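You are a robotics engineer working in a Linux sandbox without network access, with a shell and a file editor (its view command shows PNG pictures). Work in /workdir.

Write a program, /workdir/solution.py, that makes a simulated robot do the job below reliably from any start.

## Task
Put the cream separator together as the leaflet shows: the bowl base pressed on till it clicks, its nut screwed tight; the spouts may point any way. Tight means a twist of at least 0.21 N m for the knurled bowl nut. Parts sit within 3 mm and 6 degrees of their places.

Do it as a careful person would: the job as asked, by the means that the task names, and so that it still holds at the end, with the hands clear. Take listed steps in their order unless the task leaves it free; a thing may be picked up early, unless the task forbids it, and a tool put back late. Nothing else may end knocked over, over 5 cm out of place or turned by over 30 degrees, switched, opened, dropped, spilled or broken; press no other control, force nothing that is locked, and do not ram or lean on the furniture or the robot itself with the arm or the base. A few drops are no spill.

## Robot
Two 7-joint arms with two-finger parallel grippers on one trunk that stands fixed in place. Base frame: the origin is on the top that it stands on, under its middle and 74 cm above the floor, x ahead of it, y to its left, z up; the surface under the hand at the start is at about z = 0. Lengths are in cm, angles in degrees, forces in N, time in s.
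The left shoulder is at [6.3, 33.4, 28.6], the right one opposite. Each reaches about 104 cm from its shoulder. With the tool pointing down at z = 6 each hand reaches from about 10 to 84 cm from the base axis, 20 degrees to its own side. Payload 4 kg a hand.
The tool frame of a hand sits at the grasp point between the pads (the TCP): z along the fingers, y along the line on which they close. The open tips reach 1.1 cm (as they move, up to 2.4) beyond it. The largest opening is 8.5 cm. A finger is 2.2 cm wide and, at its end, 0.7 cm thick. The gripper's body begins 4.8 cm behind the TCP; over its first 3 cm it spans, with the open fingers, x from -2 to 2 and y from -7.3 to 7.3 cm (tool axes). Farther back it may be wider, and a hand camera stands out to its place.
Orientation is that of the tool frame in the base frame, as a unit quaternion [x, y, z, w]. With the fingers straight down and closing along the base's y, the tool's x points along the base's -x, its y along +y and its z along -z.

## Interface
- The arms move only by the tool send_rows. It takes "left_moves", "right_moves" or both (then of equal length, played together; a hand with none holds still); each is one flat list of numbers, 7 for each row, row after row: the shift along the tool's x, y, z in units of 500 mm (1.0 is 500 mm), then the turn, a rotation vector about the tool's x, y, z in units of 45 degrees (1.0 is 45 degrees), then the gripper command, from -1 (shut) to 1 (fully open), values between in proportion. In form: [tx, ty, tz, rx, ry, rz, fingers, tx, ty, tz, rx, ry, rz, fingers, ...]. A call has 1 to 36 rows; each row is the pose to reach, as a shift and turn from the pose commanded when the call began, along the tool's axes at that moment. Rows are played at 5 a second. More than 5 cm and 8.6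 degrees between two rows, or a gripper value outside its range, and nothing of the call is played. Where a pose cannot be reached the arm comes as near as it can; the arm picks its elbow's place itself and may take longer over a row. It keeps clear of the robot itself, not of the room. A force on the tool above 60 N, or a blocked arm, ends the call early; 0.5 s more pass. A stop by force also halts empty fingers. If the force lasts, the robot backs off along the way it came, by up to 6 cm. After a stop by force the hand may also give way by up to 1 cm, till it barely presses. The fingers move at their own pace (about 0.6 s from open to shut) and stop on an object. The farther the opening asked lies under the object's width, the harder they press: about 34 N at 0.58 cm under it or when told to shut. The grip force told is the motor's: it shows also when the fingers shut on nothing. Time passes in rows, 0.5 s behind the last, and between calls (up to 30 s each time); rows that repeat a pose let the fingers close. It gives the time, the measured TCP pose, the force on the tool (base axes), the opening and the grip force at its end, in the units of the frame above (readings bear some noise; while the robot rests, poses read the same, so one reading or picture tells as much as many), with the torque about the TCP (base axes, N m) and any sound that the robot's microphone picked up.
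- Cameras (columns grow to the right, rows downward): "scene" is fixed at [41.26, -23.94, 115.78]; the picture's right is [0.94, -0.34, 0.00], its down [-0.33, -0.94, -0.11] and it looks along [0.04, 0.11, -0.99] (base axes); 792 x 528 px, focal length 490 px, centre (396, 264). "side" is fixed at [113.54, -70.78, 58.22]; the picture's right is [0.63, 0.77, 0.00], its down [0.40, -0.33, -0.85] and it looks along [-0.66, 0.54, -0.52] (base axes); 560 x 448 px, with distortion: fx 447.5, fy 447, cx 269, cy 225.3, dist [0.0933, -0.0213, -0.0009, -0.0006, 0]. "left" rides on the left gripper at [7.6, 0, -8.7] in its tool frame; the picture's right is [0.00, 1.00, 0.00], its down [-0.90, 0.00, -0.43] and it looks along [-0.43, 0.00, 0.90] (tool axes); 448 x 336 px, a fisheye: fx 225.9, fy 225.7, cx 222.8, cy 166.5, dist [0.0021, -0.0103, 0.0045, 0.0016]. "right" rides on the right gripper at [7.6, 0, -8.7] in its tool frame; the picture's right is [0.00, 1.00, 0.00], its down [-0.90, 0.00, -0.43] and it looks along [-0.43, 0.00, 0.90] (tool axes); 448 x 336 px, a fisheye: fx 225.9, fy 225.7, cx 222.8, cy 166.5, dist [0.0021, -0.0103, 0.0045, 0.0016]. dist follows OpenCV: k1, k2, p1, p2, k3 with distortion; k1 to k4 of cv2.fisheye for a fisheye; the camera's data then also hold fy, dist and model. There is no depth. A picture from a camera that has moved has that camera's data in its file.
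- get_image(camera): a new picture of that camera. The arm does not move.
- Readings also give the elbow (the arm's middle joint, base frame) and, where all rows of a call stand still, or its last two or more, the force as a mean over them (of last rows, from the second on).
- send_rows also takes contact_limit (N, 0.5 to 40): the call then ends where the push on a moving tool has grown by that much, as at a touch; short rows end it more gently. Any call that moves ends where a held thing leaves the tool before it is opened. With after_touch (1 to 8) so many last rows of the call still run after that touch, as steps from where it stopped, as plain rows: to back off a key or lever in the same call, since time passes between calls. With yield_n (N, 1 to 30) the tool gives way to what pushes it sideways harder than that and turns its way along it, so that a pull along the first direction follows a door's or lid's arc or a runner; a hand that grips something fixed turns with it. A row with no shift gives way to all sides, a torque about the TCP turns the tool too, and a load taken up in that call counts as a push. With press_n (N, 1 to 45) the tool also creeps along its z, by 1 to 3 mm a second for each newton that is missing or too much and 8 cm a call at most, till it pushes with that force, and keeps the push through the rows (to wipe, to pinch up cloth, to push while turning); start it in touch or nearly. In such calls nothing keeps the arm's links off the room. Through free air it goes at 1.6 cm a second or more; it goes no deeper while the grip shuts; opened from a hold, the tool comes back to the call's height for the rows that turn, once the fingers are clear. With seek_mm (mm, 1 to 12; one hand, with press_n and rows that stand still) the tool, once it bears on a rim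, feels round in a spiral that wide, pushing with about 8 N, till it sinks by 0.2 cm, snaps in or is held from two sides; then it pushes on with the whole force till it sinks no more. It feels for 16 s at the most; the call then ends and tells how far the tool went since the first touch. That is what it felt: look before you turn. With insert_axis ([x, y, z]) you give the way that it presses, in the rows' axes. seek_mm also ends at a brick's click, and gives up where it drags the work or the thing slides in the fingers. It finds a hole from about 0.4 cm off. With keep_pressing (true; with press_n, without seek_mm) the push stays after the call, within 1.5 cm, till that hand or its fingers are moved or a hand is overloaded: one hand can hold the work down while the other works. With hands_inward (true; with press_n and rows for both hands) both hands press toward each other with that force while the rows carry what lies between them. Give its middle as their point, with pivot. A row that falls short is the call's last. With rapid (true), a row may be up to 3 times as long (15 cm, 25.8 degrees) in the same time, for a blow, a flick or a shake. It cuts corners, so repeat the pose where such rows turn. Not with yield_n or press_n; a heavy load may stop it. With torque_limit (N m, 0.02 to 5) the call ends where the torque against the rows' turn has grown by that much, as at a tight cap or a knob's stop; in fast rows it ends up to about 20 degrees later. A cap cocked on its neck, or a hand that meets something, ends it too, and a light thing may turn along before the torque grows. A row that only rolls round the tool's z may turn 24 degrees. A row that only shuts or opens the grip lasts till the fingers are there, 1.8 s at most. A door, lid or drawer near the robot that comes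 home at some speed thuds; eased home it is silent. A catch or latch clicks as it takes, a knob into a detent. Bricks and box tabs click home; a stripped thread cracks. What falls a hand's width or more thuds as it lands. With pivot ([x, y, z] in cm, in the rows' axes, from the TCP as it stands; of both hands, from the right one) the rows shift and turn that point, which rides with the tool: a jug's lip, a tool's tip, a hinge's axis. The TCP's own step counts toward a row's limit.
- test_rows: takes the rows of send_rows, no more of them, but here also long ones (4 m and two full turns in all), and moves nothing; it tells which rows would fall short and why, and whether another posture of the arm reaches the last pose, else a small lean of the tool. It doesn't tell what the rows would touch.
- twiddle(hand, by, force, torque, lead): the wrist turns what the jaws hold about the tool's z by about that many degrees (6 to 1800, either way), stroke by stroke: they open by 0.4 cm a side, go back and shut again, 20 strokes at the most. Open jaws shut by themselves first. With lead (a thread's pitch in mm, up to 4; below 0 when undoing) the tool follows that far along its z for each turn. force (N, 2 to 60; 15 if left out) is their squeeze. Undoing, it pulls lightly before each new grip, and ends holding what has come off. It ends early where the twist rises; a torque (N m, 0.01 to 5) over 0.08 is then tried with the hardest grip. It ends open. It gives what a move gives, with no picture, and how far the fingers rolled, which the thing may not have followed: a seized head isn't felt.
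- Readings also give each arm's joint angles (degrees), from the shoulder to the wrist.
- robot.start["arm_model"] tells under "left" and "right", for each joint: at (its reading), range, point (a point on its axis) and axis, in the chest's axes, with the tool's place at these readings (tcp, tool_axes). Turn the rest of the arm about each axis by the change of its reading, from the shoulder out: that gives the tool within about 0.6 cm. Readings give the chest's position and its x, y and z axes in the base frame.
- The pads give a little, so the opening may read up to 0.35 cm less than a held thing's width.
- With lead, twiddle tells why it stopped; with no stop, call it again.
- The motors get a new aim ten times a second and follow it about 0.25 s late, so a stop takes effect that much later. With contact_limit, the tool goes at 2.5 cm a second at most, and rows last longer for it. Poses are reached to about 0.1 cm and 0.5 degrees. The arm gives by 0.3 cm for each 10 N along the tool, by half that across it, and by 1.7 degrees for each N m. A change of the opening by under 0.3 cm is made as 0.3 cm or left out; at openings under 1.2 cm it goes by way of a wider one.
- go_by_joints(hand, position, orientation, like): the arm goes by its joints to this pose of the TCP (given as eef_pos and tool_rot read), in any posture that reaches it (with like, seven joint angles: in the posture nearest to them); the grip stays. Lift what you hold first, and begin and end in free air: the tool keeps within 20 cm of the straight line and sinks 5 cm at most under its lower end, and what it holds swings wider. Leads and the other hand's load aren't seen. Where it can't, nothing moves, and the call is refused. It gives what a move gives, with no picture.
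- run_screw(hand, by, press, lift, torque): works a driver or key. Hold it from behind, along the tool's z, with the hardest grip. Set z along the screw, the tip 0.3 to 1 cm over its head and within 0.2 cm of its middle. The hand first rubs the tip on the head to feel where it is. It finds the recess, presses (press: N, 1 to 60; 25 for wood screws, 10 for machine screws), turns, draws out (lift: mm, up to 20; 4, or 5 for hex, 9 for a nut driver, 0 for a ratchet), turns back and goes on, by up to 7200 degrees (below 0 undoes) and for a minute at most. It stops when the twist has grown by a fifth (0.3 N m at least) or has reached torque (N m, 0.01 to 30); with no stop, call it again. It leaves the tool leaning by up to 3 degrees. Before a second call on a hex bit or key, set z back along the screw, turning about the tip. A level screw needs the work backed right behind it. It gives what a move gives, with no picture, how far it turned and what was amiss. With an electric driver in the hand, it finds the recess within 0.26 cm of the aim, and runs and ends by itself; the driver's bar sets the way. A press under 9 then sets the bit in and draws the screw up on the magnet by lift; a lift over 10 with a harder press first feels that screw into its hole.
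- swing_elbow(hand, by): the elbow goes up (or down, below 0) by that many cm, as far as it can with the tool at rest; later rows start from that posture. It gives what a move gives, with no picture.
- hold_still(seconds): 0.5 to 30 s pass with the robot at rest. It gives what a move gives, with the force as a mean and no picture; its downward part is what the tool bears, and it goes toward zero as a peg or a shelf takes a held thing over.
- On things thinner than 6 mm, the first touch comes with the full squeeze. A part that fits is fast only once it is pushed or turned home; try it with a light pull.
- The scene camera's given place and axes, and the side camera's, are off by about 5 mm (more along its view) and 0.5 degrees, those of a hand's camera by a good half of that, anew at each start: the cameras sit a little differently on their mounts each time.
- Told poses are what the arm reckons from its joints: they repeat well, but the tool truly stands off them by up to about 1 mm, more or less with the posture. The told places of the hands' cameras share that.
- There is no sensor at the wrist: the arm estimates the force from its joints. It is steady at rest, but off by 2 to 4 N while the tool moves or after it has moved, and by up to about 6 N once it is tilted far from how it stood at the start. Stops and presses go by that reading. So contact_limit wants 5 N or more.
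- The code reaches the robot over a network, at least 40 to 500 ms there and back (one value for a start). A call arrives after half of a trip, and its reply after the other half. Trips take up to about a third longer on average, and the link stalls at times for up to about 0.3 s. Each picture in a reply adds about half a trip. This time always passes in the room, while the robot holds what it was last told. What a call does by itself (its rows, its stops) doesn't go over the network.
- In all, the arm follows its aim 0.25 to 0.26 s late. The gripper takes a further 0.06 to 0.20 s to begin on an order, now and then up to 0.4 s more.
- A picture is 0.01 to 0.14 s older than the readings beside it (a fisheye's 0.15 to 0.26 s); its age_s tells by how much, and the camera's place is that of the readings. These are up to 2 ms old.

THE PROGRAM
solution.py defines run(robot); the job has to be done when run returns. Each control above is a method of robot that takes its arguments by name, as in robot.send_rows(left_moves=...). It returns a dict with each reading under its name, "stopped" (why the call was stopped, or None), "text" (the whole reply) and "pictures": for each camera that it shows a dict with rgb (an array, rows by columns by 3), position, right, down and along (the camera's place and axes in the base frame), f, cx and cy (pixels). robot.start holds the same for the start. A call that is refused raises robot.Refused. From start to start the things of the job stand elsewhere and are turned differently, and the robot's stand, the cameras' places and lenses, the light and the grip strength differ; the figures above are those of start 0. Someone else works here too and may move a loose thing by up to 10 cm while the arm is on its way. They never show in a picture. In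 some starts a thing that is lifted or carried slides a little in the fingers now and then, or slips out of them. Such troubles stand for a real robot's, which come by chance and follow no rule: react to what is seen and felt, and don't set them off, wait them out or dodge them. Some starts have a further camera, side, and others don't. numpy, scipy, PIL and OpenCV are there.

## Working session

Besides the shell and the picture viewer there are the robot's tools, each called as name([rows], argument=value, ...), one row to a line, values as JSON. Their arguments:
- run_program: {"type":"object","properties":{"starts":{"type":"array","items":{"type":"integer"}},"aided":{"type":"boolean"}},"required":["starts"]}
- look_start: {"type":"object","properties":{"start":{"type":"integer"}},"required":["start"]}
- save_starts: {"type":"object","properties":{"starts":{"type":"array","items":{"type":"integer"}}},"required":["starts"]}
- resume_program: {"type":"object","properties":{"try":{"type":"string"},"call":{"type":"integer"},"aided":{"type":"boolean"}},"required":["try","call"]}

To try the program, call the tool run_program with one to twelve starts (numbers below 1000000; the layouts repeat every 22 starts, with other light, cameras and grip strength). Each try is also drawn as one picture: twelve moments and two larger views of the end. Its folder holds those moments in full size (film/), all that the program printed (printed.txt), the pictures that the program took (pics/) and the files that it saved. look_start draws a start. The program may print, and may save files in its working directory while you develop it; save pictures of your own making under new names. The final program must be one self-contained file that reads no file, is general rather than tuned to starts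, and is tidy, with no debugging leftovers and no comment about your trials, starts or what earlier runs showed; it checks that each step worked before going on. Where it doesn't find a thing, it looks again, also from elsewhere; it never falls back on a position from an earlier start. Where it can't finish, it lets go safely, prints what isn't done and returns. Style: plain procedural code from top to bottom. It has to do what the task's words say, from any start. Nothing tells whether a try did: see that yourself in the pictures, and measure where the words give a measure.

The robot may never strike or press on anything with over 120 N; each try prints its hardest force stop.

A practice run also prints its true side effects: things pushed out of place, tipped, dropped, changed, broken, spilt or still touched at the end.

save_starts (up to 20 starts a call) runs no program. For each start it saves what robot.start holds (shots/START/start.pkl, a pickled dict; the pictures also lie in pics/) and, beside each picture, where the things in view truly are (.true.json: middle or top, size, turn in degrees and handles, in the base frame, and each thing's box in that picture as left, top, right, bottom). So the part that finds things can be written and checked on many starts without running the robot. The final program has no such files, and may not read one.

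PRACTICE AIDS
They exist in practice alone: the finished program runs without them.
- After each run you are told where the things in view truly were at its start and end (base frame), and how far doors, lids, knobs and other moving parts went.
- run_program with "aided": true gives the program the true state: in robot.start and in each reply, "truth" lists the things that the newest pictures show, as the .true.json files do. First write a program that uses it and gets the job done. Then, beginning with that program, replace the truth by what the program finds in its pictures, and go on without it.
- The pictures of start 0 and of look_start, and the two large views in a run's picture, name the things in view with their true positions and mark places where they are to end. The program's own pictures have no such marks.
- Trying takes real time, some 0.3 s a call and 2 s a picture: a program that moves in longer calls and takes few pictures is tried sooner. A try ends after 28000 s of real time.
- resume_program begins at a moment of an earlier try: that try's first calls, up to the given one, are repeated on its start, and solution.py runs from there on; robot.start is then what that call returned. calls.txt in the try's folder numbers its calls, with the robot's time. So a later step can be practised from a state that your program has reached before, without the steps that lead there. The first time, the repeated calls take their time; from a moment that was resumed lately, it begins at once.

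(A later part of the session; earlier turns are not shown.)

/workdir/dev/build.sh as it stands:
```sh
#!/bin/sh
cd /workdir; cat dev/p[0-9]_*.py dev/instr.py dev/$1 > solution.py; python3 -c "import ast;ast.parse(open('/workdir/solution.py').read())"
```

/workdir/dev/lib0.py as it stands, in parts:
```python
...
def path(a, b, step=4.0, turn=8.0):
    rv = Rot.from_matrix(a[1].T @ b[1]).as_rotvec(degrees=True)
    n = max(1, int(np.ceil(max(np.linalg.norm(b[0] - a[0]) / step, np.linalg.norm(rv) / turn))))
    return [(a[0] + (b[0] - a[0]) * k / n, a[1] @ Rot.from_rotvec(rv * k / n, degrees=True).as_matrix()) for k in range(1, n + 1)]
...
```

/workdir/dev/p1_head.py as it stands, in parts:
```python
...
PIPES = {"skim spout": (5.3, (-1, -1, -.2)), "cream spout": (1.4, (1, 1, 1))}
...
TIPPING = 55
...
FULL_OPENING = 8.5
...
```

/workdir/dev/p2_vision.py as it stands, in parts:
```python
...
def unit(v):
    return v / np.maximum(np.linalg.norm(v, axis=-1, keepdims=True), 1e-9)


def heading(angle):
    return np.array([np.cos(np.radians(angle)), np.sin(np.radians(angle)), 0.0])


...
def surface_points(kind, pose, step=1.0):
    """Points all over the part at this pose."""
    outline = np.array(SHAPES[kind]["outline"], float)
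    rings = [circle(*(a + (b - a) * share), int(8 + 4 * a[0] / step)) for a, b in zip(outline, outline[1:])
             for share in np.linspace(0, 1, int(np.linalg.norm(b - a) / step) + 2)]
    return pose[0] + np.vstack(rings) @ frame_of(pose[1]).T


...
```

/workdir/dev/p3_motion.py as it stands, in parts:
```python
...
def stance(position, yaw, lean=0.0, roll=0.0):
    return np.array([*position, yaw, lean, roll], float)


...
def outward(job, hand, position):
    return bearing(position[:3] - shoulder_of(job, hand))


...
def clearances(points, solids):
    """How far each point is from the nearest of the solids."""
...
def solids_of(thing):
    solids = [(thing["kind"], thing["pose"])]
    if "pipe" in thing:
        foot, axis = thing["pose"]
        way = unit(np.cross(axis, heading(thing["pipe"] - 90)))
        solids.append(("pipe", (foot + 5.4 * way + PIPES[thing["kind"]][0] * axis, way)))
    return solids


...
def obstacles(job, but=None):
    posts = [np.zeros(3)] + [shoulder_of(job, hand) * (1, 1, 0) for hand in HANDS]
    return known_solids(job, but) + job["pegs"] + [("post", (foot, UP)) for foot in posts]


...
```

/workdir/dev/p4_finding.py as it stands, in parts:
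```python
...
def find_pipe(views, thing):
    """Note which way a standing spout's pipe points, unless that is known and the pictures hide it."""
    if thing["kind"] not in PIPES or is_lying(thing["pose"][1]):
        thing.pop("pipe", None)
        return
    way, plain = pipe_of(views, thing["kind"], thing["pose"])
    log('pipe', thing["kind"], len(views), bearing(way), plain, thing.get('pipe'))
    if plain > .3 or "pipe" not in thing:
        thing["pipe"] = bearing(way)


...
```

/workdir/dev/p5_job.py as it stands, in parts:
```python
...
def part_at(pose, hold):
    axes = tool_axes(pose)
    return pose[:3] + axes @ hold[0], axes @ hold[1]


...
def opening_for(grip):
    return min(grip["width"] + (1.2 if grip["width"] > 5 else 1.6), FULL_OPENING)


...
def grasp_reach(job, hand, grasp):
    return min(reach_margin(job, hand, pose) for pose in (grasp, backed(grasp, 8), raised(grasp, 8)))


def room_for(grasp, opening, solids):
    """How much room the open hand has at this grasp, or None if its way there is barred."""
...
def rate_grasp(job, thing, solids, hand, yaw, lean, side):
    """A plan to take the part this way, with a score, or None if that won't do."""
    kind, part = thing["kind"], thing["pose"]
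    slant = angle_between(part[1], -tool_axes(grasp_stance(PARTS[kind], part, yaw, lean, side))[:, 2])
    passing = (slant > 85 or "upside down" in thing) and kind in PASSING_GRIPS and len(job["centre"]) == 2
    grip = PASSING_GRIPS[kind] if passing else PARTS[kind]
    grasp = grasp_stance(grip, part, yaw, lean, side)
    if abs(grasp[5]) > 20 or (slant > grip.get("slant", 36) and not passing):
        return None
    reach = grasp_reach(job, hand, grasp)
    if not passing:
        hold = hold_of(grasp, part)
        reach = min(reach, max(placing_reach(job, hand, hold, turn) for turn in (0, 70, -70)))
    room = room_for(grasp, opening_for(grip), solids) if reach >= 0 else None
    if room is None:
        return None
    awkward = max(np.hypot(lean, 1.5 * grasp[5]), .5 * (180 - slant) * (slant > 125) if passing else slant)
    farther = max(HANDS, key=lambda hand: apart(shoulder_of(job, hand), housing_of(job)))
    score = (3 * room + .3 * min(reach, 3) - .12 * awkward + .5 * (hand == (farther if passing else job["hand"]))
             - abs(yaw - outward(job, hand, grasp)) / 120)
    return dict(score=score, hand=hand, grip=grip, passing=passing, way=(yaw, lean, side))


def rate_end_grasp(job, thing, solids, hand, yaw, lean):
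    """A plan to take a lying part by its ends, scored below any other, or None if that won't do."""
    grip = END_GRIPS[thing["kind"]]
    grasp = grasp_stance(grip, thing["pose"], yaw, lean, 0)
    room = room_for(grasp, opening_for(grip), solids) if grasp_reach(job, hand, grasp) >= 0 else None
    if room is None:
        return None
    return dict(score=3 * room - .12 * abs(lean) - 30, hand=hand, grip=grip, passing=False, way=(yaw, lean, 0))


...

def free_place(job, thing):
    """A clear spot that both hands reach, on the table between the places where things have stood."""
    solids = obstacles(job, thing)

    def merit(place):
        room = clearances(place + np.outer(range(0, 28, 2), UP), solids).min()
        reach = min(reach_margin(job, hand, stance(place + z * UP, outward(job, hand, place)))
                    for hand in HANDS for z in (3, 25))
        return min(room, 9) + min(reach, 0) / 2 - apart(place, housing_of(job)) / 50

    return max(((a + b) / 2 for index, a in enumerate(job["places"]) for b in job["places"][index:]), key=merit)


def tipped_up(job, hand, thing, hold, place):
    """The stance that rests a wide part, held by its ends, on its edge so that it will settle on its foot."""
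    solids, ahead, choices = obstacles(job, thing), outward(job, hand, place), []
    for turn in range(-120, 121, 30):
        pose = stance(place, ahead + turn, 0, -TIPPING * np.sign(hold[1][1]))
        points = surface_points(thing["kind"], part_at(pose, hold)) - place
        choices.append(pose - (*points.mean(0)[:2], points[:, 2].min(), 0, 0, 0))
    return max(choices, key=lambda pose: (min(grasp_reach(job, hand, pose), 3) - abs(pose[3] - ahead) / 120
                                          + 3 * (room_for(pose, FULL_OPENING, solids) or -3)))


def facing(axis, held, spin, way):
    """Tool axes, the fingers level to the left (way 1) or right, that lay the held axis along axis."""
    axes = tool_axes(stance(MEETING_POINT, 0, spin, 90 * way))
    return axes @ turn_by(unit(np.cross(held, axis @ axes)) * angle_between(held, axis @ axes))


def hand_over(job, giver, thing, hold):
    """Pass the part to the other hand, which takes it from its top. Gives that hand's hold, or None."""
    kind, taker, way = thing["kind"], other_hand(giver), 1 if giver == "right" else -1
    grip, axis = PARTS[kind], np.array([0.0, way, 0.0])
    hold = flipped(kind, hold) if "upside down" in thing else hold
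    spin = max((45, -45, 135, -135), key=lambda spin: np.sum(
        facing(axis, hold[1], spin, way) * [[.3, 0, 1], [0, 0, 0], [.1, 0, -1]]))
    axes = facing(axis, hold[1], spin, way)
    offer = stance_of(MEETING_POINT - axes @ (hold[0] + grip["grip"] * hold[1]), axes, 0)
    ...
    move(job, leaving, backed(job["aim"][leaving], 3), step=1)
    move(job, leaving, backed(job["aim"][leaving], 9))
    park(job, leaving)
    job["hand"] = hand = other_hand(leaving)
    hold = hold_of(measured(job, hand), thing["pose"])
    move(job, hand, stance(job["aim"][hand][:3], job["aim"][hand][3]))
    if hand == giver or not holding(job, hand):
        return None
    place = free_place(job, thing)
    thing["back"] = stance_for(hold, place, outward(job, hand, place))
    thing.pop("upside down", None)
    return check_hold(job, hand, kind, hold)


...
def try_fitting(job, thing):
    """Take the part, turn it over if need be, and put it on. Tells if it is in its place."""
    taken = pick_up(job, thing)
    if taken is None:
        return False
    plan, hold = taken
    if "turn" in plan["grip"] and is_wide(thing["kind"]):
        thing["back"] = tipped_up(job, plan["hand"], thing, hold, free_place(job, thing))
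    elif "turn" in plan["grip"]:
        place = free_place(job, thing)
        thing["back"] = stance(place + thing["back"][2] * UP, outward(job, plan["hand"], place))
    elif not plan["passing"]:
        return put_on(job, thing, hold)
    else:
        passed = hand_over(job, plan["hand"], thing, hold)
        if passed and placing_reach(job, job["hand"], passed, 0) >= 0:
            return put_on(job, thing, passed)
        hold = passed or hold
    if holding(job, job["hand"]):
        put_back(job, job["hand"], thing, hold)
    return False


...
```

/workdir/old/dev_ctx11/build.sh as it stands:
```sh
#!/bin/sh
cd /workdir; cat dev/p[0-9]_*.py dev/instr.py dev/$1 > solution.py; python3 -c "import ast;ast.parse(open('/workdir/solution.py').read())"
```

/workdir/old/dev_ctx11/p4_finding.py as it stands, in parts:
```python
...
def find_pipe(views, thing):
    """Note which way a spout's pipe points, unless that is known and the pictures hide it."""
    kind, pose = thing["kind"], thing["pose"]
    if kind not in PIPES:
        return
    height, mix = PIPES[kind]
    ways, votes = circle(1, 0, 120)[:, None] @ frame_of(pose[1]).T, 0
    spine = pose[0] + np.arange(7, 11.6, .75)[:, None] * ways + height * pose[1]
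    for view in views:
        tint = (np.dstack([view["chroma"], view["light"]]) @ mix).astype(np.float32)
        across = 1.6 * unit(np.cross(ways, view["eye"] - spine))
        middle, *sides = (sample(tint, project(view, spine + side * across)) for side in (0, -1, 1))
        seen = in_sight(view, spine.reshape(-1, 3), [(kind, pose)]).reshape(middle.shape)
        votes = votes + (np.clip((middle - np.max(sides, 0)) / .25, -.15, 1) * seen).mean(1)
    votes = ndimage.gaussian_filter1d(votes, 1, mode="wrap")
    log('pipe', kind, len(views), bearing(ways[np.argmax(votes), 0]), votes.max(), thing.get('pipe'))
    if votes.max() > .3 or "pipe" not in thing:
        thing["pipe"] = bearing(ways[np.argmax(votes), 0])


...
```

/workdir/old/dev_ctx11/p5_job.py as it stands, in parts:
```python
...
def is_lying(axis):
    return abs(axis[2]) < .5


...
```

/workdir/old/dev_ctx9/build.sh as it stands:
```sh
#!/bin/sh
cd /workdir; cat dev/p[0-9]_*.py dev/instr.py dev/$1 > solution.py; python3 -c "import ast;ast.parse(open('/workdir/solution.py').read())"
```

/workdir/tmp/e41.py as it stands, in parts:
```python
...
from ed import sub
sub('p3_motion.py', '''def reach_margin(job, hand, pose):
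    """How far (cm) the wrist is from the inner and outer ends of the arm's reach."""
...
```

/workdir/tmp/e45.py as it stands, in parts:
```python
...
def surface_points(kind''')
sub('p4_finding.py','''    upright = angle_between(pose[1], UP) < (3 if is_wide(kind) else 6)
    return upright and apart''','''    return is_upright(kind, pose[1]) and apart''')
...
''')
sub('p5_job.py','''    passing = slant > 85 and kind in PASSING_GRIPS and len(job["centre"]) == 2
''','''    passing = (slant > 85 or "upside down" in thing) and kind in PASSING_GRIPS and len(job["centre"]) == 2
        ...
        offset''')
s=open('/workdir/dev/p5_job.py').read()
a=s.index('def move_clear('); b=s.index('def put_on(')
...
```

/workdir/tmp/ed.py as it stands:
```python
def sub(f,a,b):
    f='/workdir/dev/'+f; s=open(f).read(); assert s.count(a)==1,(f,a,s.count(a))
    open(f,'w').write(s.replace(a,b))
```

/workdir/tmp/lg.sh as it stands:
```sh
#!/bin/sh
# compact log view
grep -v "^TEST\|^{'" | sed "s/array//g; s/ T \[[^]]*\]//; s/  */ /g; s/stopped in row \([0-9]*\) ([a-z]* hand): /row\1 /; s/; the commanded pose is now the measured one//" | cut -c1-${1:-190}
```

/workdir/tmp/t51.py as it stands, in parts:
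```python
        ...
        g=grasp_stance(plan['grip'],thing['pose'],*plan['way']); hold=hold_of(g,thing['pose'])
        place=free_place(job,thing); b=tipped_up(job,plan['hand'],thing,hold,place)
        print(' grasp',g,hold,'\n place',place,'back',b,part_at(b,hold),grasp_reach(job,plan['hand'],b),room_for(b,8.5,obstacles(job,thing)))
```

```bash
cd /workdir; python3 - <<'E'
import sys,re; sys.path.insert(0,'tmp')
from ed import sub
sub('p4_finding.py','''    """Note which way a standing spout's pipe points, unless that is known and the pictures hide it."""
    if thing["kind"] not in PIPES or is_lying(thing["pose"][1]):
        thing.pop("pipe", None)
        return
''','''    """Note which way a spout's pipe points, unless that is known and the pictures hide it."""
    if thing["kind"] not in PIPES:
        return
''')
sub('p3_motion.py','''way = unit(np.cross(axis, heading(thing["pipe"] - 90)))''','''way = unit(np.cross(axis, np.cross(heading(thing["pipe"]), axis)))''')
s=open('dev/p5_job.py').read()
a=s.index('def tipped_up'); b=s.index('def facing')
s=s[:a]+'''def tipped_up(job, hand, thing, hold):
    """A stance that rests a wide part, held by its ends, on its edge so that it will settle on its foot."""
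    solids, choices = obstacles(job, thing), []
    for place in free_places(job, thing)[:20]:
        for turn in range(-120, 121, 30):
            pose = stance(place, outward(job, hand, place) + turn, 0, -TIPPING * np.sign(hold[1][1]))
            points = surface_points(thing["kind"], part_at(pose, hold)) - place
            pose[:3] -= *points.mean(0)[:2], points[:, 2].min()
            tipped = dict(thing, pose=part_at(pose, hold))
            if "pipe" in thing:
                tipped["pipe"] += pose[3] - job["aim"][hand][3]
            points = np.vstack([surface_points(*solid) for solid in solids_of(tipped)])
            room = min(2 * (room_for(pose, FULL_OPENING, solids) or -3), clearances(points, solids).min())
            choices.append((room + min(grasp_reach(job, hand, pose), 4) - abs(turn) / 120, pose))
    return max(choices, key=lambda choice: choice[0])[1]


'''+s[b:]
open('dev/p5_job.py','w').write(s)
sub('p5_job.py','''def free_place(job, thing):
    """A clear spot that both hands reach, on the table between the places where things have stood."""''','''def free_places(job, thing):
    """Spots between the places where things have stood, first the clear ones that both hands reach."""''')
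sub('p5_job.py','''    return max(((a + b) / 2 for index, a in enumerate(job["places"]) for b in job["places"][index:]), key=merit)
''','''    spots = [(a + b) / 2 for index, a in enumerate(job["places"]) for b in job["places"][index:]]
    return sorted(spots, key=merit, reverse=True)
''')
sub('p5_job.py','''    place = free_place(job, thing)
    thing["back"] = stance_for''','''    place = free_places(job, thing)[0]
    thing["back"] = stance_for''')
sub('p5_job.py','''thing, hold, free_place(job, thing))''','''thing, hold)''')
sub('p5_job.py','''        place = free_place(job, thing)
''','''        place = free_places(job, thing)[0]
''')
sub('p5_job.py','''    room = room_for(grasp, opening_for(grip), solids) if grasp_reach(job, hand, grasp) >= 0 else None
    if room is None:
        return None
    return dict(score=3 * room - .12 * abs(lean) - 30, hand=hand, grip=grip, passing=False, way=(yaw, lean, 0))
''','''    reach = grasp_reach(job, hand, grasp)
    room = room_for(grasp, opening_for(grip), solids) if reach >= 0 else None
    if room is None:
        return None
    score = 3 * room + .1 * min(reach, 10) - .12 * abs(lean) + .5 * (hand == job["hand"]) - 30
    return dict(score=score, hand=hand, grip=grip, passing=False, way=(yaw, lean, 0))
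''')
E
sed -i "s/place=free_place(job,thing); b=tipped_up(job,plan\['hand'\],thing,hold,place)/job['aim']={plan['hand']:g}; t0=time.time(); b=tipped_up(job,plan['hand'],thing,hold); place=time.time()-t0/" tmp/t51.py; python3 tmp/t51.py | grep -v "^from"; grep -n "free_place\b" dev/p*.py
```

```text
202 (array([48.96, -4.78,  5.66]), array([ 0.97,  0.24, -0.  ])) 1.5 s
{'score': -24.0, 'hand': 'right', 'grip': {'width': 7.4, 'grip': 3.7, 'depth': -4, 'turn': 90}, 'passing': False, 'way': (np.float64(103.72158826917757), 0, 0)}
 grasp [ 52.55  -3.9   11.13 103.72   0.     0.  ] (array([ 0.  , -3.7 ,  5.47]), array([0., 1., 0.])) 
 place 2.9370765686035156 back [ 46.03  -1.12   9.39  96.21   0.   -55.  ] (array([48.37, -0.87,  3.22]), array([0.57, 0.06, 0.82])) 6.307704785535147 1.5
203 (array([ 32.95, -17.57,   5.66]), array([ 0.33,  0.94, -0.01])) 1.1 s
{'score': -24.0, 'hand': 'right', 'grip': {'width': 7.4, 'grip': 3.7, 'depth': -4, 'turn': 90}, 'passing': False, 'way': (np.float64(-19.361006748873763), 0, 0)}
 grasp [ 34.18 -14.08  11.12 -19.36   0.     0.  ] (array([0.  , 3.7 , 5.46]), array([-0.  , -1.  ,  0.01])) 
 place 2.8731822967529297 back [ 47.87 -17.75   9.4   26.83   0.    55.  ] (array([ 46.81, -15.65,   3.24]), array([-0.26,  0.52,  0.82])) 10.16293704920912 1.5
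205 (array([ 50.2 , -26.31,   5.63]), array([ 0.79,  0.62, -0.  ])) 1.6 s
{'score': np.float64(-25.641623381592645), 'hand': 'right', 'grip': {'width': 4.8, 'grip': 2.4, 'depth': -4, 'turn': 90}, 'passing': False, 'way': (np.float64(-51.952919440157984), -8, 0)}
 grasp [ 52.61 -25.5   11.67 -51.95  -8.     0.  ] (array([-0. ,  2.4,  6.1]), array([ 0., -1.,  0.])) 
 place 3.3478033542633057 back [ 55.18 -17.41   8.4   23.26   0.    55.  ] (array([ 53.75, -14.08,   2.93]), array([-0.23,  0.53,  0.82])) 8.716526589072409 1.5
```

```bash
cd /workdir; cat > dev/plan.py <<'E'
BOWL = ['base','distributor','disc','necked disc','hood','nut']
WIDE = ['skim spout','cream spout','float chamber']
ROWS = {202:(5,10),203:(6,12),205:(7,14),210:(5,8),211:(6,9),212:(5,10),213:(6,11),214:(7,12)}
PLANS = {s: dict(drop=WIDE, skip=BOWL, rows=r, stop='float') for s, r in ROWS.items()}
E
sh dev/build.sh e6.py
```

```text
(no output)
```

run_program(starts=[202,203,205,210,211,212,213,214], aided=true)

```text
start 202: the program ran to its end; ended at 1073 s after 338 calls; force stops 0; side effects: none; picture: runs/038_start202/film.png
truly, at the start (base frame, cm): bowl distributor middle [55.6, -35.7, 3.0], turned 123.0 degrees; bowl disc middle [79.2, -30.7, 3.5], turned 135.0 degrees; bowl disc middle [73.9, -25.4, 3.5], turned 135.0 degrees; bowl disc middle [68.6, -20.1, 3.5], turned 135.0 degrees; bowl disc middle [63.3, -14.8, 3.5], turned 135.0 degrees; bowl disc middle [73.9, -36.1, 3.5], turned 135.0 degrees; bowl disc middle [68.6, -30.8, 3.5], turned 135.0 degrees; bowl disc middle [63.3, -25.5, 3.5], turned 135.0 degrees; necked disc middle [62.0, -41.1, 1.7], turned 159.0 degrees; bowl hood middle [76.9, -46.5, 3.9], turned 113.0 degrees; skim milk spout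 middle [44.9, 2.8, 3.7], turned -45.0 degrees; cream spout middle [30.8, 16.5, 2.4], turned -45.0 degrees; float chamber middle [26.2, -3.8, 1.7], turned 132.0 degrees; milk float middle [53.6, -8.9, 1.2], turned 135.0 degrees; milk tank middle [13.2, 10.4, 3.6], turned 137.0 degrees; tap plug middle [58.0, -20.2, 5.1], turned 135.0 degrees
truly, at the end (base frame, cm): bowl distributor middle [55.6, -35.7, 3.0], turned 123.0 degrees; bowl disc middle [79.2, -30.7, 3.5], turned 135.0 degrees; bowl disc middle [73.9, -25.4, 3.5], turned 135.0 degrees; bowl disc middle [68.6, -20.1, 3.5], turned 135.0 degrees; bowl disc middle [63.3, -14.8, 3.5], turned 135.0 degrees; bowl disc middle [73.9, -36.1, 3.5], turned 135.0 degrees; bowl disc middle [68.6, -30.8, 3.5], turned 135.0 degrees; bowl disc middle [63.3, -25.5, 3.5], turned 135.0 degrees; necked disc middle [62.0, -41.1, 1.7], turned 159.0 degrees; bowl hood middle [76.9, -46.5, 3.9], turned 113.0 degrees; skim milk spout middle [40.7, -15.3, 9.3], turned -141.0 degrees; cream spout middle [40.7, -15.3, 14.8], turned -141.0 degrees; float chamber middle [18.8, -2.1, 1.7], turned 9.0 degrees; milk float middle [53.6, -8.9, 1.2], turned 135.0 degrees; milk tank middle [13.1, 10.6, 3.6], turned 137.0 degrees; tap plug middle [58.0, -20.2, 5.1], turned 135.0 degrees
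Not done, still to be fitted: float chamber, float, tank, tap plug

start 203: the program ran to its end; ended at 646 s after 198 calls; force stops 0; side effects: none; picture: runs/038_start203/film.png
truly, at the start (base frame, cm): bowl distributor middle [30.8, -55.3, 3.0], turned 100.0 degrees; bowl disc middle [54.3, -67.7, 3.5], turned 90.0 degrees; bowl disc middle [54.3, -60.2, 3.5], turned 90.0 degrees; bowl disc middle [54.3, -52.7, 3.5], turned 90.0 degrees; bowl disc middle [54.3, -45.2, 3.5], turned 90.0 degrees; bowl disc middle [46.7, -67.7, 3.5], turned 90.0 degrees; bowl disc middle [46.7, -60.2, 3.5], turned 90.0 degrees; bowl disc middle [46.7, -52.7, 3.5], turned 90.0 degrees; necked disc middle [32.6, -63.2, 1.7], turned 91.0 degrees; bowl hood middle [35.4, -74.5, 3.9], turned 62.0 degrees; skim milk spout middle [53.2, -17.3, 3.7], turned -98.0 degrees; cream spout middle [55.3, 3.8, 2.4], turned -84.0 degrees; float chamber middle [23.1, -23.9, 1.7], turned 70.0 degrees; milk float middle [52.1, -35.2, 1.2], turned 93.0 degrees; milk tank middle [31.1, 4.4, 3.6], turned 99.0 degrees; tap plug middle [46.7, -45.2, 5.1], turned 90.0 degrees
truly, at the end (base frame, cm): bowl distributor middle [30.8, -55.3, 3.0], turned 100.0 degrees; bowl disc middle [54.3, -67.7, 3.5], turned 90.0 degrees; bowl disc middle [54.3, -60.2, 3.5], turned 90.0 degrees; bowl disc middle [54.3, -52.7, 3.5], turned 90.0 degrees; bowl disc middle [54.3, -45.2, 3.5], turned 90.0 degrees; bowl disc middle [46.7, -67.7, 3.5], turned 90.0 degrees; bowl disc middle [46.7, -60.2, 3.5], turned 90.0 degrees; bowl disc middle [46.7, -52.7, 3.5], turned 90.0 degrees; necked disc middle [32.6, -63.2, 1.7], turned 91.0 degrees; bowl hood middle [35.4, -74.5, 3.9], turned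 62.0 degrees; skim milk spout middle [40.5, -27.0, 9.3], turned 98.0 degrees; cream spout middle [45.0, -20.2, 8.3], turned 174.0 degrees; float chamber middle [23.1, -23.9, 1.7], turned 70.0 degrees; milk float middle [52.1, -35.2, 1.2], turned 93.0 degrees; milk tank middle [31.1, 4.4, 3.6], turned 99.0 degrees; tap plug middle [46.7, -45.2, 5.1], turned 90.0 degrees
Not done, still to be fitted: cream spout, float chamber, float, tank, tap plug

start 205: the program ran to its end; ended at 603 s after 214 calls; force stops 0; side effects: none; picture: runs/038_start205/film.png
truly, at the start (base frame, cm): bowl distributor middle [33.3, -53.2, 3.0], turned 93.0 degrees; bowl disc middle [54.3, -67.7, 3.5], turned 90.0 degrees; bowl disc middle [54.3, -60.2, 3.5], turned 90.0 degrees; bowl disc middle [54.3, -52.7, 3.5], turned 90.0 degrees; bowl disc middle [54.3, -45.2, 3.5], turned 90.0 degrees; bowl disc middle [46.7, -67.7, 3.5], turned 90.0 degrees; bowl disc middle [46.7, -60.2, 3.5], turned 90.0 degrees; bowl disc middle [46.7, -52.7, 3.5], turned 90.0 degrees; necked disc middle [33.2, -64.2, 1.7], turned 77.0 degrees; bowl hood middle [37.3, -73.6, 3.9], turned 111.0 degrees; skim milk spout middle [54.5, -18.0, 3.7], turned -94.0 degrees; cream spout middle [53.4, 7.5, 2.4], turned -89.0 degrees; float chamber middle [34.6, -11.4, 1.7], turned 84.0 degrees; milk float middle [52.3, -36.2, 1.2], turned 70.0 degrees; milk tank middle [34.9, 8.1, 3.6], turned 112.0 degrees; tap plug middle [46.7, -45.2, 5.1], turned 90.0 degrees
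truly, at the end (base frame, cm): bowl distributor middle [33.3, -53.2, 3.0], turned 93.0 degrees; bowl disc middle [54.3, -67.7, 3.5], turned 90.0 degrees; bowl disc middle [54.3, -60.2, 3.5], turned 90.0 degrees; bowl disc middle [54.3, -52.7, 3.5], turned 90.0 degrees; bowl disc middle [54.3, -45.2, 3.5], turned 90.0 degrees; bowl disc middle [46.7, -67.7, 3.5], turned 90.0 degrees; bowl disc middle [46.7, -60.2, 3.5], turned 90.0 degrees; bowl disc middle [46.7, -52.7, 3.5], turned 90.0 degrees; necked disc middle [33.2, -64.2, 1.7], turned 77.0 degrees; bowl hood middle [37.3, -73.6, 3.9], turned 111.0 degrees; skim milk spout middle [43.2, -27.7, 9.3], turned 47.0 degrees; cream spout middle [40.3, -27.0, 14.8], turned 106.0 degrees; float chamber middle [33.9, -4.0, 5.1], turned -20.0 degrees; milk float middle [52.3, -36.2, 1.2], turned 70.0 degrees; milk tank middle [34.8, 8.3, 3.6], turned 111.0 degrees; tap plug middle [46.7, -45.2, 5.1], turned 90.0 degrees
Not done, still to be fitted: float chamber, float, tank, tap plug

start 210: the program ran to its end; ended at 387 s after 184 calls; force stops 0; side effects: none; picture: runs/038_start210/film.png
truly, at the start (base frame, cm): bowl distributor middle [43.9, -35.5, 3.0], turned 126.0 degrees; bowl disc middle [75.7, -27.2, 3.5], turned 135.0 degrees; bowl disc middle [70.4, -21.9, 3.5], turned 135.0 degrees; bowl disc middle [65.1, -16.6, 3.5], turned 135.0 degrees; bowl disc middle [59.8, -11.3, 3.5], turned 135.0 degrees; bowl disc middle [70.3, -32.6, 3.5], turned 135.0 degrees; bowl disc middle [65.0, -27.3, 3.5], turned 135.0 degrees; bowl disc middle [59.7, -22.0, 3.5], turned 135.0 degrees; necked disc middle [53.9, -39.2, 1.7], turned 126.0 degrees; bowl hood middle [67.0, -43.7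, 3.9], turned 121.0 degrees; skim milk spout middle [42.1, 7.9, 3.7], turned -53.0 degrees; cream spout middle [22.7, 25.5, 2.4], turned -44.0 degrees; float chamber middle [17.0, -7.7, 1.7], turned 122.0 degrees; milk float middle [51.1, -5.8, 1.2], turned 117.0 degrees; milk tank middle [10.2, 13.5, 3.6], turned 139.0 degrees; tap plug middle [54.4, -16.7, 5.1], turned 135.0 degrees
truly, at the end (base frame, cm): bowl distributor middle [43.9, -35.5, 3.0], turned 126.0 degrees; bowl disc middle [75.7, -27.2, 3.5], turned 135.0 degrees; bowl disc middle [70.4, -21.9, 3.5], turned 135.0 degrees; bowl disc middle [65.1, -16.6, 3.5], turned 135.0 degrees; bowl disc middle [59.8, -11.3, 3.5], turned 135.0 degrees; bowl disc middle [70.3, -32.6, 3.5], turned 135.0 degrees; bowl disc middle [65.0, -27.3, 3.5], turned 135.0 degrees; bowl disc middle [59.7, -22.0, 3.5], turned 135.0 degrees; necked disc middle [53.9, -39.2, 1.7], turned 126.0 degrees; bowl hood middle [67.0, -43.7, 3.9], turned 121.0 degrees; skim milk spout middle [37.7, -7.5, 9.3], turned 126.0 degrees; cream spout middle [37.9, -7.3, 14.8], turned 121.0 degrees; float chamber middle [39.6, -10.0, 18.3], turned 139.0 degrees; milk float middle [51.1, -5.8, 1.2], turned 117.0 degrees; milk tank middle [10.2, 13.5, 3.6], turned 139.0 degrees; tap plug middle [54.4, -16.7, 5.1], turned 135.0 degrees
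Not done, still to be fitted: float, tank, tap plug

start 211: the program ran to its end; ended at 401 s after 198 calls; force stops 0; side effects: none; picture: runs/038_start211/film.png
truly, at the start (base frame, cm): bowl distributor middle [38.0, -53.7, 3.0], turned 77.0 degrees; bowl disc middle [54.3, -67.8, 3.5], turned 90.0 degrees; bowl disc middle [54.3, -60.3, 3.5], turned 90.0 degrees; bowl disc middle [54.3, -52.8, 3.5], turned 90.0 degrees; bowl disc middle [54.3, -45.3, 3.5], turned 90.0 degrees; bowl disc middle [46.7, -67.8, 3.5], turned 90.0 degrees; bowl disc middle [46.7, -60.3, 3.5], turned 90.0 degrees; bowl disc middle [46.7, -52.8, 3.5], turned 90.0 degrees; necked disc middle [30.9, -63.0, 1.7], turned 53.0 degrees; bowl hood middle [36.7, -76.5, 3.9], turned 113.0 degrees; skim milk spout middle [54.5, -20.5, 3.7], turned -103.0 degrees; cream spout middle [50.6, 6.3, 2.4], turned -87.0 degrees; float chamber middle [24.4, -17.2, 1.7], turned 99.0 degrees; milk float middle [50.8, -36.7, 1.2], turned 87.0 degrees; milk tank middle [27.1, 3.7, 3.6], turned 86.0 degrees; tap plug middle [46.7, -45.3, 5.1], turned 90.0 degrees
truly, at the end (base frame, cm): bowl distributor middle [38.0, -53.7, 3.0], turned 77.0 degrees; bowl disc middle [54.3, -67.8, 3.5], turned 90.0 degrees; bowl disc middle [54.3, -60.3, 3.5], turned 90.0 degrees; bowl disc middle [54.3, -52.8, 3.5], turned 90.0 degrees; bowl disc middle [54.3, -45.4, 3.5], turned 92.0 degrees; bowl disc middle [46.7, -67.8, 3.5], turned 90.0 degrees; bowl disc middle [46.7, -60.3, 3.5], turned 90.0 degrees; bowl disc middle [46.7, -52.8, 3.5], turned 90.0 degrees; necked disc middle [30.9, -63.0, 1.7], turned 53.0 degrees; bowl hood middle [36.7, -76.5, 3.9], turned 113.0 degrees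; skim milk spout middle [43.7, -28.4, 9.3], turned 32.0 degrees; cream spout middle [41.7, -26.9, 14.8], turned 79.0 degrees; float chamber middle [41.0, -29.9, 18.3], turned 62.0 degrees; milk float middle [49.0, -37.2, 1.2], turned 89.0 degrees; milk tank middle [27.1, 3.7, 3.6], turned 86.0 degrees; tap plug middle [46.7, -45.3, 5.1], turned 90.0 degrees
Not done, still to be fitted: float, tank, tap plug

start 212: the program ran to its end; ended at 548 s after 199 calls; force stops 0; side effects: none; picture: runs/038_start212/film.png
truly, at the start (base frame, cm): bowl distributor middle [36.1, -53.0, 3.0], turned 75.0 degrees; bowl disc middle [54.3, -67.7, 3.5], turned 90.0 degrees; bowl disc middle [54.3, -60.2, 3.5], turned 90.0 degrees; bowl disc middle [54.3, -52.7, 3.5], turned 90.0 degrees; bowl disc middle [54.3, -45.2, 3.5], turned 90.0 degrees; bowl disc middle [46.7, -67.7, 3.5], turned 90.0 degrees; bowl disc middle [46.7, -60.2, 3.5], turned 90.0 degrees; bowl disc middle [46.7, -52.7, 3.5], turned 90.0 degrees; necked disc middle [29.9, -62.6, 1.7], turned 64.0 degrees; bowl hood middle [31.7, -72.6, 3.9], turned 113.0 degrees; skim milk spout middle [52.4, -18.7, 3.7], turned -97.0 degrees; cream spout middle [46.1, 7.2, 2.4], turned -82.0 degrees; float chamber middle [36.5, -14.2, 1.7], turned 85.0 degrees; milk float middle [52.8, -33.6, 1.2], turned 72.0 degrees; milk tank middle [25.4, 5.7, 3.6], turned 118.0 degrees; tap plug middle [46.7, -45.2, 5.1], turned 90.0 degrees
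truly, at the end (base frame, cm): bowl distributor middle [36.1, -53.0, 3.0], turned 75.0 degrees; bowl disc middle [54.3, -67.7, 3.5], turned 90.0 degrees; bowl disc middle [54.3, -60.2, 3.5], turned 90.0 degrees; bowl disc middle [54.3, -52.7, 3.5], turned 90.0 degrees; bowl disc middle [54.3, -45.2, 3.5], turned 90.0 degrees; bowl disc middle [46.7, -67.7, 3.5], turned 90.0 degrees; bowl disc middle [46.7, -60.2, 3.5], turned 90.0 degrees; bowl disc middle [46.7, -52.7, 3.5], turned 90.0 degrees; necked disc middle [29.9, -62.6, 1.7], turned 64.0 degrees; bowl hood middle [31.7, -72.6, 3.9], turned 113.0 degrees; skim milk spout middle [37.9, -29.7, 9.3], turned 175.0 degrees; cream spout middle [37.8, -30.1, 14.8], turned -177.0 degrees; float chamber middle [36.4, -14.5, 1.7], turned -41.0 degrees; milk float middle [52.8, -33.6, 1.2], turned 72.0 degrees; milk tank middle [25.4, 5.7, 3.6], turned 118.0 degrees; tap plug middle [46.7, -45.2, 5.1], turned 90.0 degrees
Not done, still to be fitted: float chamber, float, tank, tap plug

start 213: the program ran to its end; ended at 507 s after 215 calls; force stops 0; side effects: none; picture: runs/038_start213/film.png
truly, at the start (base frame, cm): bowl distributor middle [34.8, 5.6, 3.0], turned 107.0 degrees; bowl disc middle [54.3, -7.8, 3.5], turned 90.0 degrees; bowl disc middle [54.3, -0.3, 3.5], turned 90.0 degrees; bowl disc middle [54.3, 7.2, 3.5], turned 90.0 degrees; bowl disc middle [54.3, 14.7, 3.5], turned 90.0 degrees; bowl disc middle [46.7, -7.8, 3.5], turned 90.0 degrees; bowl disc middle [46.7, -0.3, 3.5], turned 90.0 degrees; bowl disc middle [46.7, 7.2, 3.5], turned 90.0 degrees; necked disc middle [33.4, -3.4, 1.7], turned 75.0 degrees; bowl hood middle [32.1, -13.2, 3.9], turned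 86.0 degrees; skim milk spout middle [52.1, 41.8, 3.7], turned -93.0 degrees; cream spout middle [54.1, 63.4, 2.4], turned -74.0 degrees; float chamber middle [30.1, 40.2, 1.7], turned 59.0 degrees; milk float middle [55.3, 23.1, 1.2], turned 92.0 degrees; milk tank middle [34.1, 69.4, 3.6], turned 102.0 degrees; tap plug middle [46.7, 14.7, 5.1], turned 90.0 degrees
truly, at the end (base frame, cm): bowl distributor middle [34.8, 5.6, 3.0], turned 107.0 degrees; bowl disc middle [54.3, -7.8, 3.5], turned 90.0 degrees; bowl disc middle [54.3, -0.3, 3.5], turned 90.0 degrees; bowl disc middle [54.3, 7.2, 3.5], turned 90.0 degrees; bowl disc middle [54.3, 14.7, 3.5], turned 90.0 degrees; bowl disc middle [46.7, -7.8, 3.5], turned 90.0 degrees; bowl disc middle [46.7, -0.3, 3.5], turned 90.0 degrees; bowl disc middle [46.7, 7.2, 3.5], turned 90.0 degrees; necked disc middle [33.4, -3.4, 1.7], turned 75.0 degrees; bowl hood middle [32.1, -13.2, 3.9], turned 86.0 degrees; skim milk spout middle [37.9, 29.5, 9.3], turned -172.0 degrees; cream spout middle [42.1, 33.0, 14.8], turned 72.0 degrees; float chamber middle [41.1, 30.1, 18.3], turned -1.0 degrees; milk float middle [55.3, 23.1, 1.2], turned 92.0 degrees; milk tank middle [34.1, 69.4, 3.6], turned 102.0 degrees; tap plug middle [46.7, 14.8, 5.1], turned 89.0 degrees
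Not done, still to be fitted: float, tank, tap plug

start 214: the program ran to its end; ended at 920 s after 325 calls; force stops 0; side effects: none; picture: runs/038_start214/film.png
truly, at the start (base frame, cm): bowl distributor middle [36.3, -50.2, 3.0], turned 97.0 degrees; bowl disc middle [54.3, -67.7, 3.5], turned 90.0 degrees; bowl disc middle [54.3, -60.2, 3.5], turned 90.0 degrees; bowl disc middle [54.3, -52.7, 3.5], turned 90.0 degrees; bowl disc middle [54.3, -45.2, 3.5], turned 90.0 degrees; bowl disc middle [46.7, -67.7, 3.5], turned 90.0 degrees; bowl disc middle [46.7, -60.2, 3.5], turned 90.0 degrees; bowl disc middle [46.7, -52.7, 3.5], turned 90.0 degrees; necked disc middle [31.5, -64.2, 1.7], turned 78.0 degrees; bowl hood middle [37.1, -73.9, 3.9], turned 101.0 degrees; skim milk spout middle [52.4, -17.3, 3.7], turned -94.0 degrees; cream spout middle [44.5, 8.9, 2.4], turned -75.0 degrees; float chamber middle [23.8, -18.1, 1.7], turned 92.0 degrees; milk float middle [55.5, -35.4, 1.2], turned 95.0 degrees; milk tank middle [26.1, 5.5, 3.6], turned 97.0 degrees; tap plug middle [46.7, -45.2, 5.1], turned 90.0 degrees
truly, at the end (base frame, cm): bowl distributor middle [36.3, -50.2, 3.0], turned 97.0 degrees; bowl disc middle [54.3, -67.7, 3.5], turned 90.0 degrees; bowl disc middle [54.3, -60.2, 3.5], turned 90.0 degrees; bowl disc middle [54.3, -52.7, 3.5], turned 90.0 degrees; bowl disc middle [54.3, -45.2, 3.5], turned 90.0 degrees; bowl disc middle [46.7, -67.7, 3.5], turned 90.0 degrees; bowl disc middle [46.7, -60.2, 3.5], turned 90.0 degrees; bowl disc middle [46.7, -52.7, 3.5], turned 90.0 degrees; necked disc middle [31.5, -64.2, 1.7], turned 78.0 degrees; bowl hood middle [37.1, -73.9, 3.9], turned 101.0 degrees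; skim milk spout middle [41.1, -26.9, 9.3], turned 90.0 degrees; cream spout middle [41.4, -27.0, 14.8], turned 86.0 degrees; float chamber middle [20.0, -27.4, 2.5], turned 103.0 degrees; milk float middle [55.5, -35.4, 1.2], turned 95.0 degrees; milk tank middle [26.1, 5.5, 3.6], turned 97.0 degrees; tap plug middle [46.7, -45.2, 5.1], turned 90.0 degrees
Not done, still to be fitted: float chamber, float, tank, tap plug
```

```bash
cd /workdir && cp old/final_v3.py solution.py && wc -l solution.py && for s in 202 203 205 206 212 214; do echo "=== $s"; cat runs/038_start$s/log.txt | tmp/lg.sh 150 | grep "FORCED\|== fit\|LOST\|^plan\|touched\|SHORT" | head -50; done; ls runs | tail -12
```

```text
1834 solution.py
=== 202
== fit skim spout 0
plan skim spout right [46.32 0. 1. ] 5.9
plan skim spout right [46.36 0. 1. ] 5.9
FORCED DROP skim spout row 5
== fit skim spout 1
plan skim spout right [56.19 0. 1. ] 5.1
plan skim spout right [56.17 0. 1. ] 5.1
== fit cream spout 0
plan cream spout right [96.58 0. -1. ] 5.6
plan cream spout right [96.56 0. -1. ] 5.6
FORCED DROP cream spout row 6
== fit cream spout 1
plan cream spout right [57.45 0. 1. ] 5.8
plan cream spout right [57.35 0. 1. ] 5.8
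== fit float chamber 0
plan float chamber right [40.82 0. -1. ] 5.8
plan float chamber right [40.73 0. -1. ] 5.8
FORCED DROP float chamber row 7
== fit float chamber 1
plan float chamber right [52.85 0. -1. ] 5.4
plan float chamber right [38.1 0. -1. ] 4.9
touched [ 0.13 -0. 2.29 0.08 -0. -0.18]
== fit float chamber 2
plan float chamber right [53.11 0. -1. ] 5.4
plan float chamber right [53.19 0. -1. ] 5.2
touched [ 0.12 -0.08 2.44 -0.16 -0.05 0.17]
== fit float chamber 3
plan float chamber right [53.01 0. -1. ] 5.4
plan float chamber right [53.12 0. -1. ] 5.3
touched [-0.01 0.05 1.89 0.21 0.1 0. ]
== fit float chamber 4
plan float chamber right [38.33 0. -1. ] 5.1
plan float chamber right [63.32 0. -1. ] 5.0
touched [ 0.11 -0.07 2.2 0.02 0.11 0.01]
== fit float chamber 5
plan float chamber right [68.36 0. -1. ] 5.3
plan float chamber right [68.32 0. -1. ] 5.2
touched [-0.04 0.02 1.66 -0.01 0.1 0.25]
== fit float chamber 6
plan float chamber right [52.81 0. -1. ] 5.8
plan float chamber right [52.78 0. -1. ] 5.8
touched [-0.01 0. 2.22 0. 0. 0. ]
== fit float chamber 7
plan float chamber right [52.79 0. -1. ] 5.8
plan float chamber right [52.78 0. -1. ] 5.8
touched [-0. 0. 2.22 0. 0. 0. ]
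== fit float chamber 8
plan float chamber right [11.21 0. -1. ] 4.5
plan float chamber right [13.35 0. -1. ] 4.5
touched [ 0.09 -0.09 1.86 -0.03 0.16 0.02]
=== 203
== fit skim spout 0
plan skim spout right [22.02 0. 1. ] 5.8
plan skim spout right [22.22 0. 1. ] 5.8
FORCED DROP skim spout row 7
== fit skim spout 1
plan skim spout right [29.63 0. -1. ] 5.8
plan skim spout right [29.61 0. -1. ] 5.8
== fit cream spout 0
plan cream spout right [39.57 0. 1. ] 5.9
plan cream spout right [39.95 0. 1. ] 5.9
FORCED DROP cream spout row 10
== fit cream spout 1
plan cream spout right [-5.66 0. 0. ] -26.1
== fit cream spout 2
plan cream spout right [-5.53 0. 0. ] -26.4
== fit cream spout 3
plan cream spout right [ -5.94 -20. 0. ] -26.4
== fit cream spout 4
plan cream spout right [-5.74 0. 0. ] -26.4
== fit cream spout 5
plan cream spout right [-5.6 0. 0. ] -26.4
== fit cream spout 6
plan cream spout right [-5.76 0. 0. ] -26.4
== fit cream spout 7
plan cream spout right [-5.65 0. 0. ] -26.4
== fit cream spout 8
plan cream spout right [-5.46 0. 0. ] -26.4
== fit cream spout 9
plan cream spout right [-5.26 0. 0. ] -26.4
LOST cream spout
=== 205
== fit skim spout 0
plan skim spout right [20.88 0. 1. ] 5.9
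plan skim spout right [20.88 0. 1. ] 5.9
FORCED DROP skim spout row 7
== fit skim spout 1
plan skim spout right [ 77.32 -14. 1. ] 3.0
plan skim spout right [ 77.43 -14. 1. ] 3.0
== fit cream spout 0
plan cream spout right [43.05 0. 1. ] 5.9
plan cream spout right [43.01 0. 1. ] 5.9
FORCED DROP cream spout row 12
== fit cream spout 1
 SHORT right [ 44.96 -57.9 39. -32. 0. 0. ]
plan cream spout right [8.28 0. 1. ] 5.7
plan cream spout right [8.24 0. 1. ] 5.7
== fit float chamber 0
plan float chamber right [52.72 0. 1. ] 5.8
plan float chamber right [53.51 0. 1. ] 5.8
FORCED DROP float chamber row 10
== fit float chamber 1
LOST float chamber
=== 206
=== 212
== fit skim spout 0
plan skim spout right [20.87 0. 1. ] 5.8
plan skim spout right [20.85 0. 1. ] 5.8
FORCED DROP skim spout row 5
== fit skim spout 1
plan skim spout right [ 76.8 -20. -1. ] 3.0
plan skim spout right [ 76.95 -20. -1. ] 3.0
== fit cream spout 0
plan cream spout right [47.66 0. 1. ] 5.9
plan cream spout right [47.67 0. 1. ] 5.9
FORCED DROP cream spout row 7
== fit cream spout 1
plan cream spout right [64.83 0. 1. ] 4.8
plan cream spout right [54.04 0. 1. ] 4.8
== fit float chamber 0
plan float chamber right [47.21 0. 1. ] 5.8
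plan float chamber right [47.17 0. 1. ] 5.8
FORCED DROP float chamber row 8
== fit float chamber 1
 SHORT right [ 2.98 -28.72 20. -59.79 30. -0. ]
LOST float chamber
=== 214
== fit skim spout 0
plan skim spout right [22.42 0. 1. ] 5.8
plan skim spout right [22.49 0. 1. ] 5.8
FORCED DROP skim spout row 6
== fit skim spout 1
plan skim spout right [-32.37 0. 0. ] -24.0
plan skim spout right [-32.1 0. 0. ] -24.0
== fit skim spout 2
plan skim spout right [20.9 0. -1. ] 5.9
plan skim spout right [20.88 0. -1. ] 5.9
== fit cream spout 0
plan cream spout right [50.24 0. 1. ] 5.9
plan cream spout right [50.25 0. 1. ] 5.9
FORCED DROP cream spout row 7
== fit cream spout 1
plan cream spout right [ 83.18 -20. 1. ] 2.8
plan cream spout right [ 82.93 -20. 1. ] 2.8
== fit float chamber 0
plan float chamber right [70.79 0. -1. ] 5.6
plan float chamber right [ 53.75 -14. -1. ] 3.9
FORCED DROP float chamber row 8
== fit float chamber 1
plan float chamber right [-8.06 -8. 1. ] 3.6
plan float chamber right [-19.33 -8. 1. ] 3.5
touched [ 0.47 0.12 2.11 -0.02 0.15 -0.05]
== fit float chamber 2
plan float chamber right [-8.47 -8. 1. ] 3.5
plan float chamber right [-14.78 -8. 1. ] 3.6
touched [0.49 0.2 2.14 0.18 0.18 0.15]
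== fit float chamber 3
plan float chamber right [-10. -8. 1.] 3.5
plan float chamber right [-14.23 -8. 1. ] 3.6
touched [ 0.49 0.26 2.13 -0.06 0.22 -0.08]
== fit float chamber 4
plan float chamber right [-6.94 -8. 1. ] 3.5
plan float chamber right [-9.89 -8. 1. ] 3.5
touched [0.41 0.26 2.15 0.15 0.48 0.06]
== fit float chamber 5
plan float chamber right [-9.15 -8. 1. ] 3.5
plan float chamber right [-14.42 -8. 1. ] 3.5
touched [ 0.43 0.17 2.12 0.36 0.18 -0.14]
== fit float chamber 6
plan float chamber right [-7.74 -8. 1. ] 3.4
plan float chamber right [-12.95 -8. 1. ] 3.5
touched [ 0.47 0.18 2.16 0.2 0.45 -0.09]
== fit float chamber 7
plan float chamber right [-19.73 -8. 1. ] 3.4
plan float chamber right [-14.39 -8. 1. ] 3.5
touched [ 0.45 0.24 2.11 0.26 0.27 -0. ]
== fit float chamber 8
037_start206
037_start207
037_start208
037_start209
038_start202
038_start203
038_start205
038_start210
038_start211
038_start212
038_start213
038_start214cat: runs/038_start206/log.txt: No such file or directory
```

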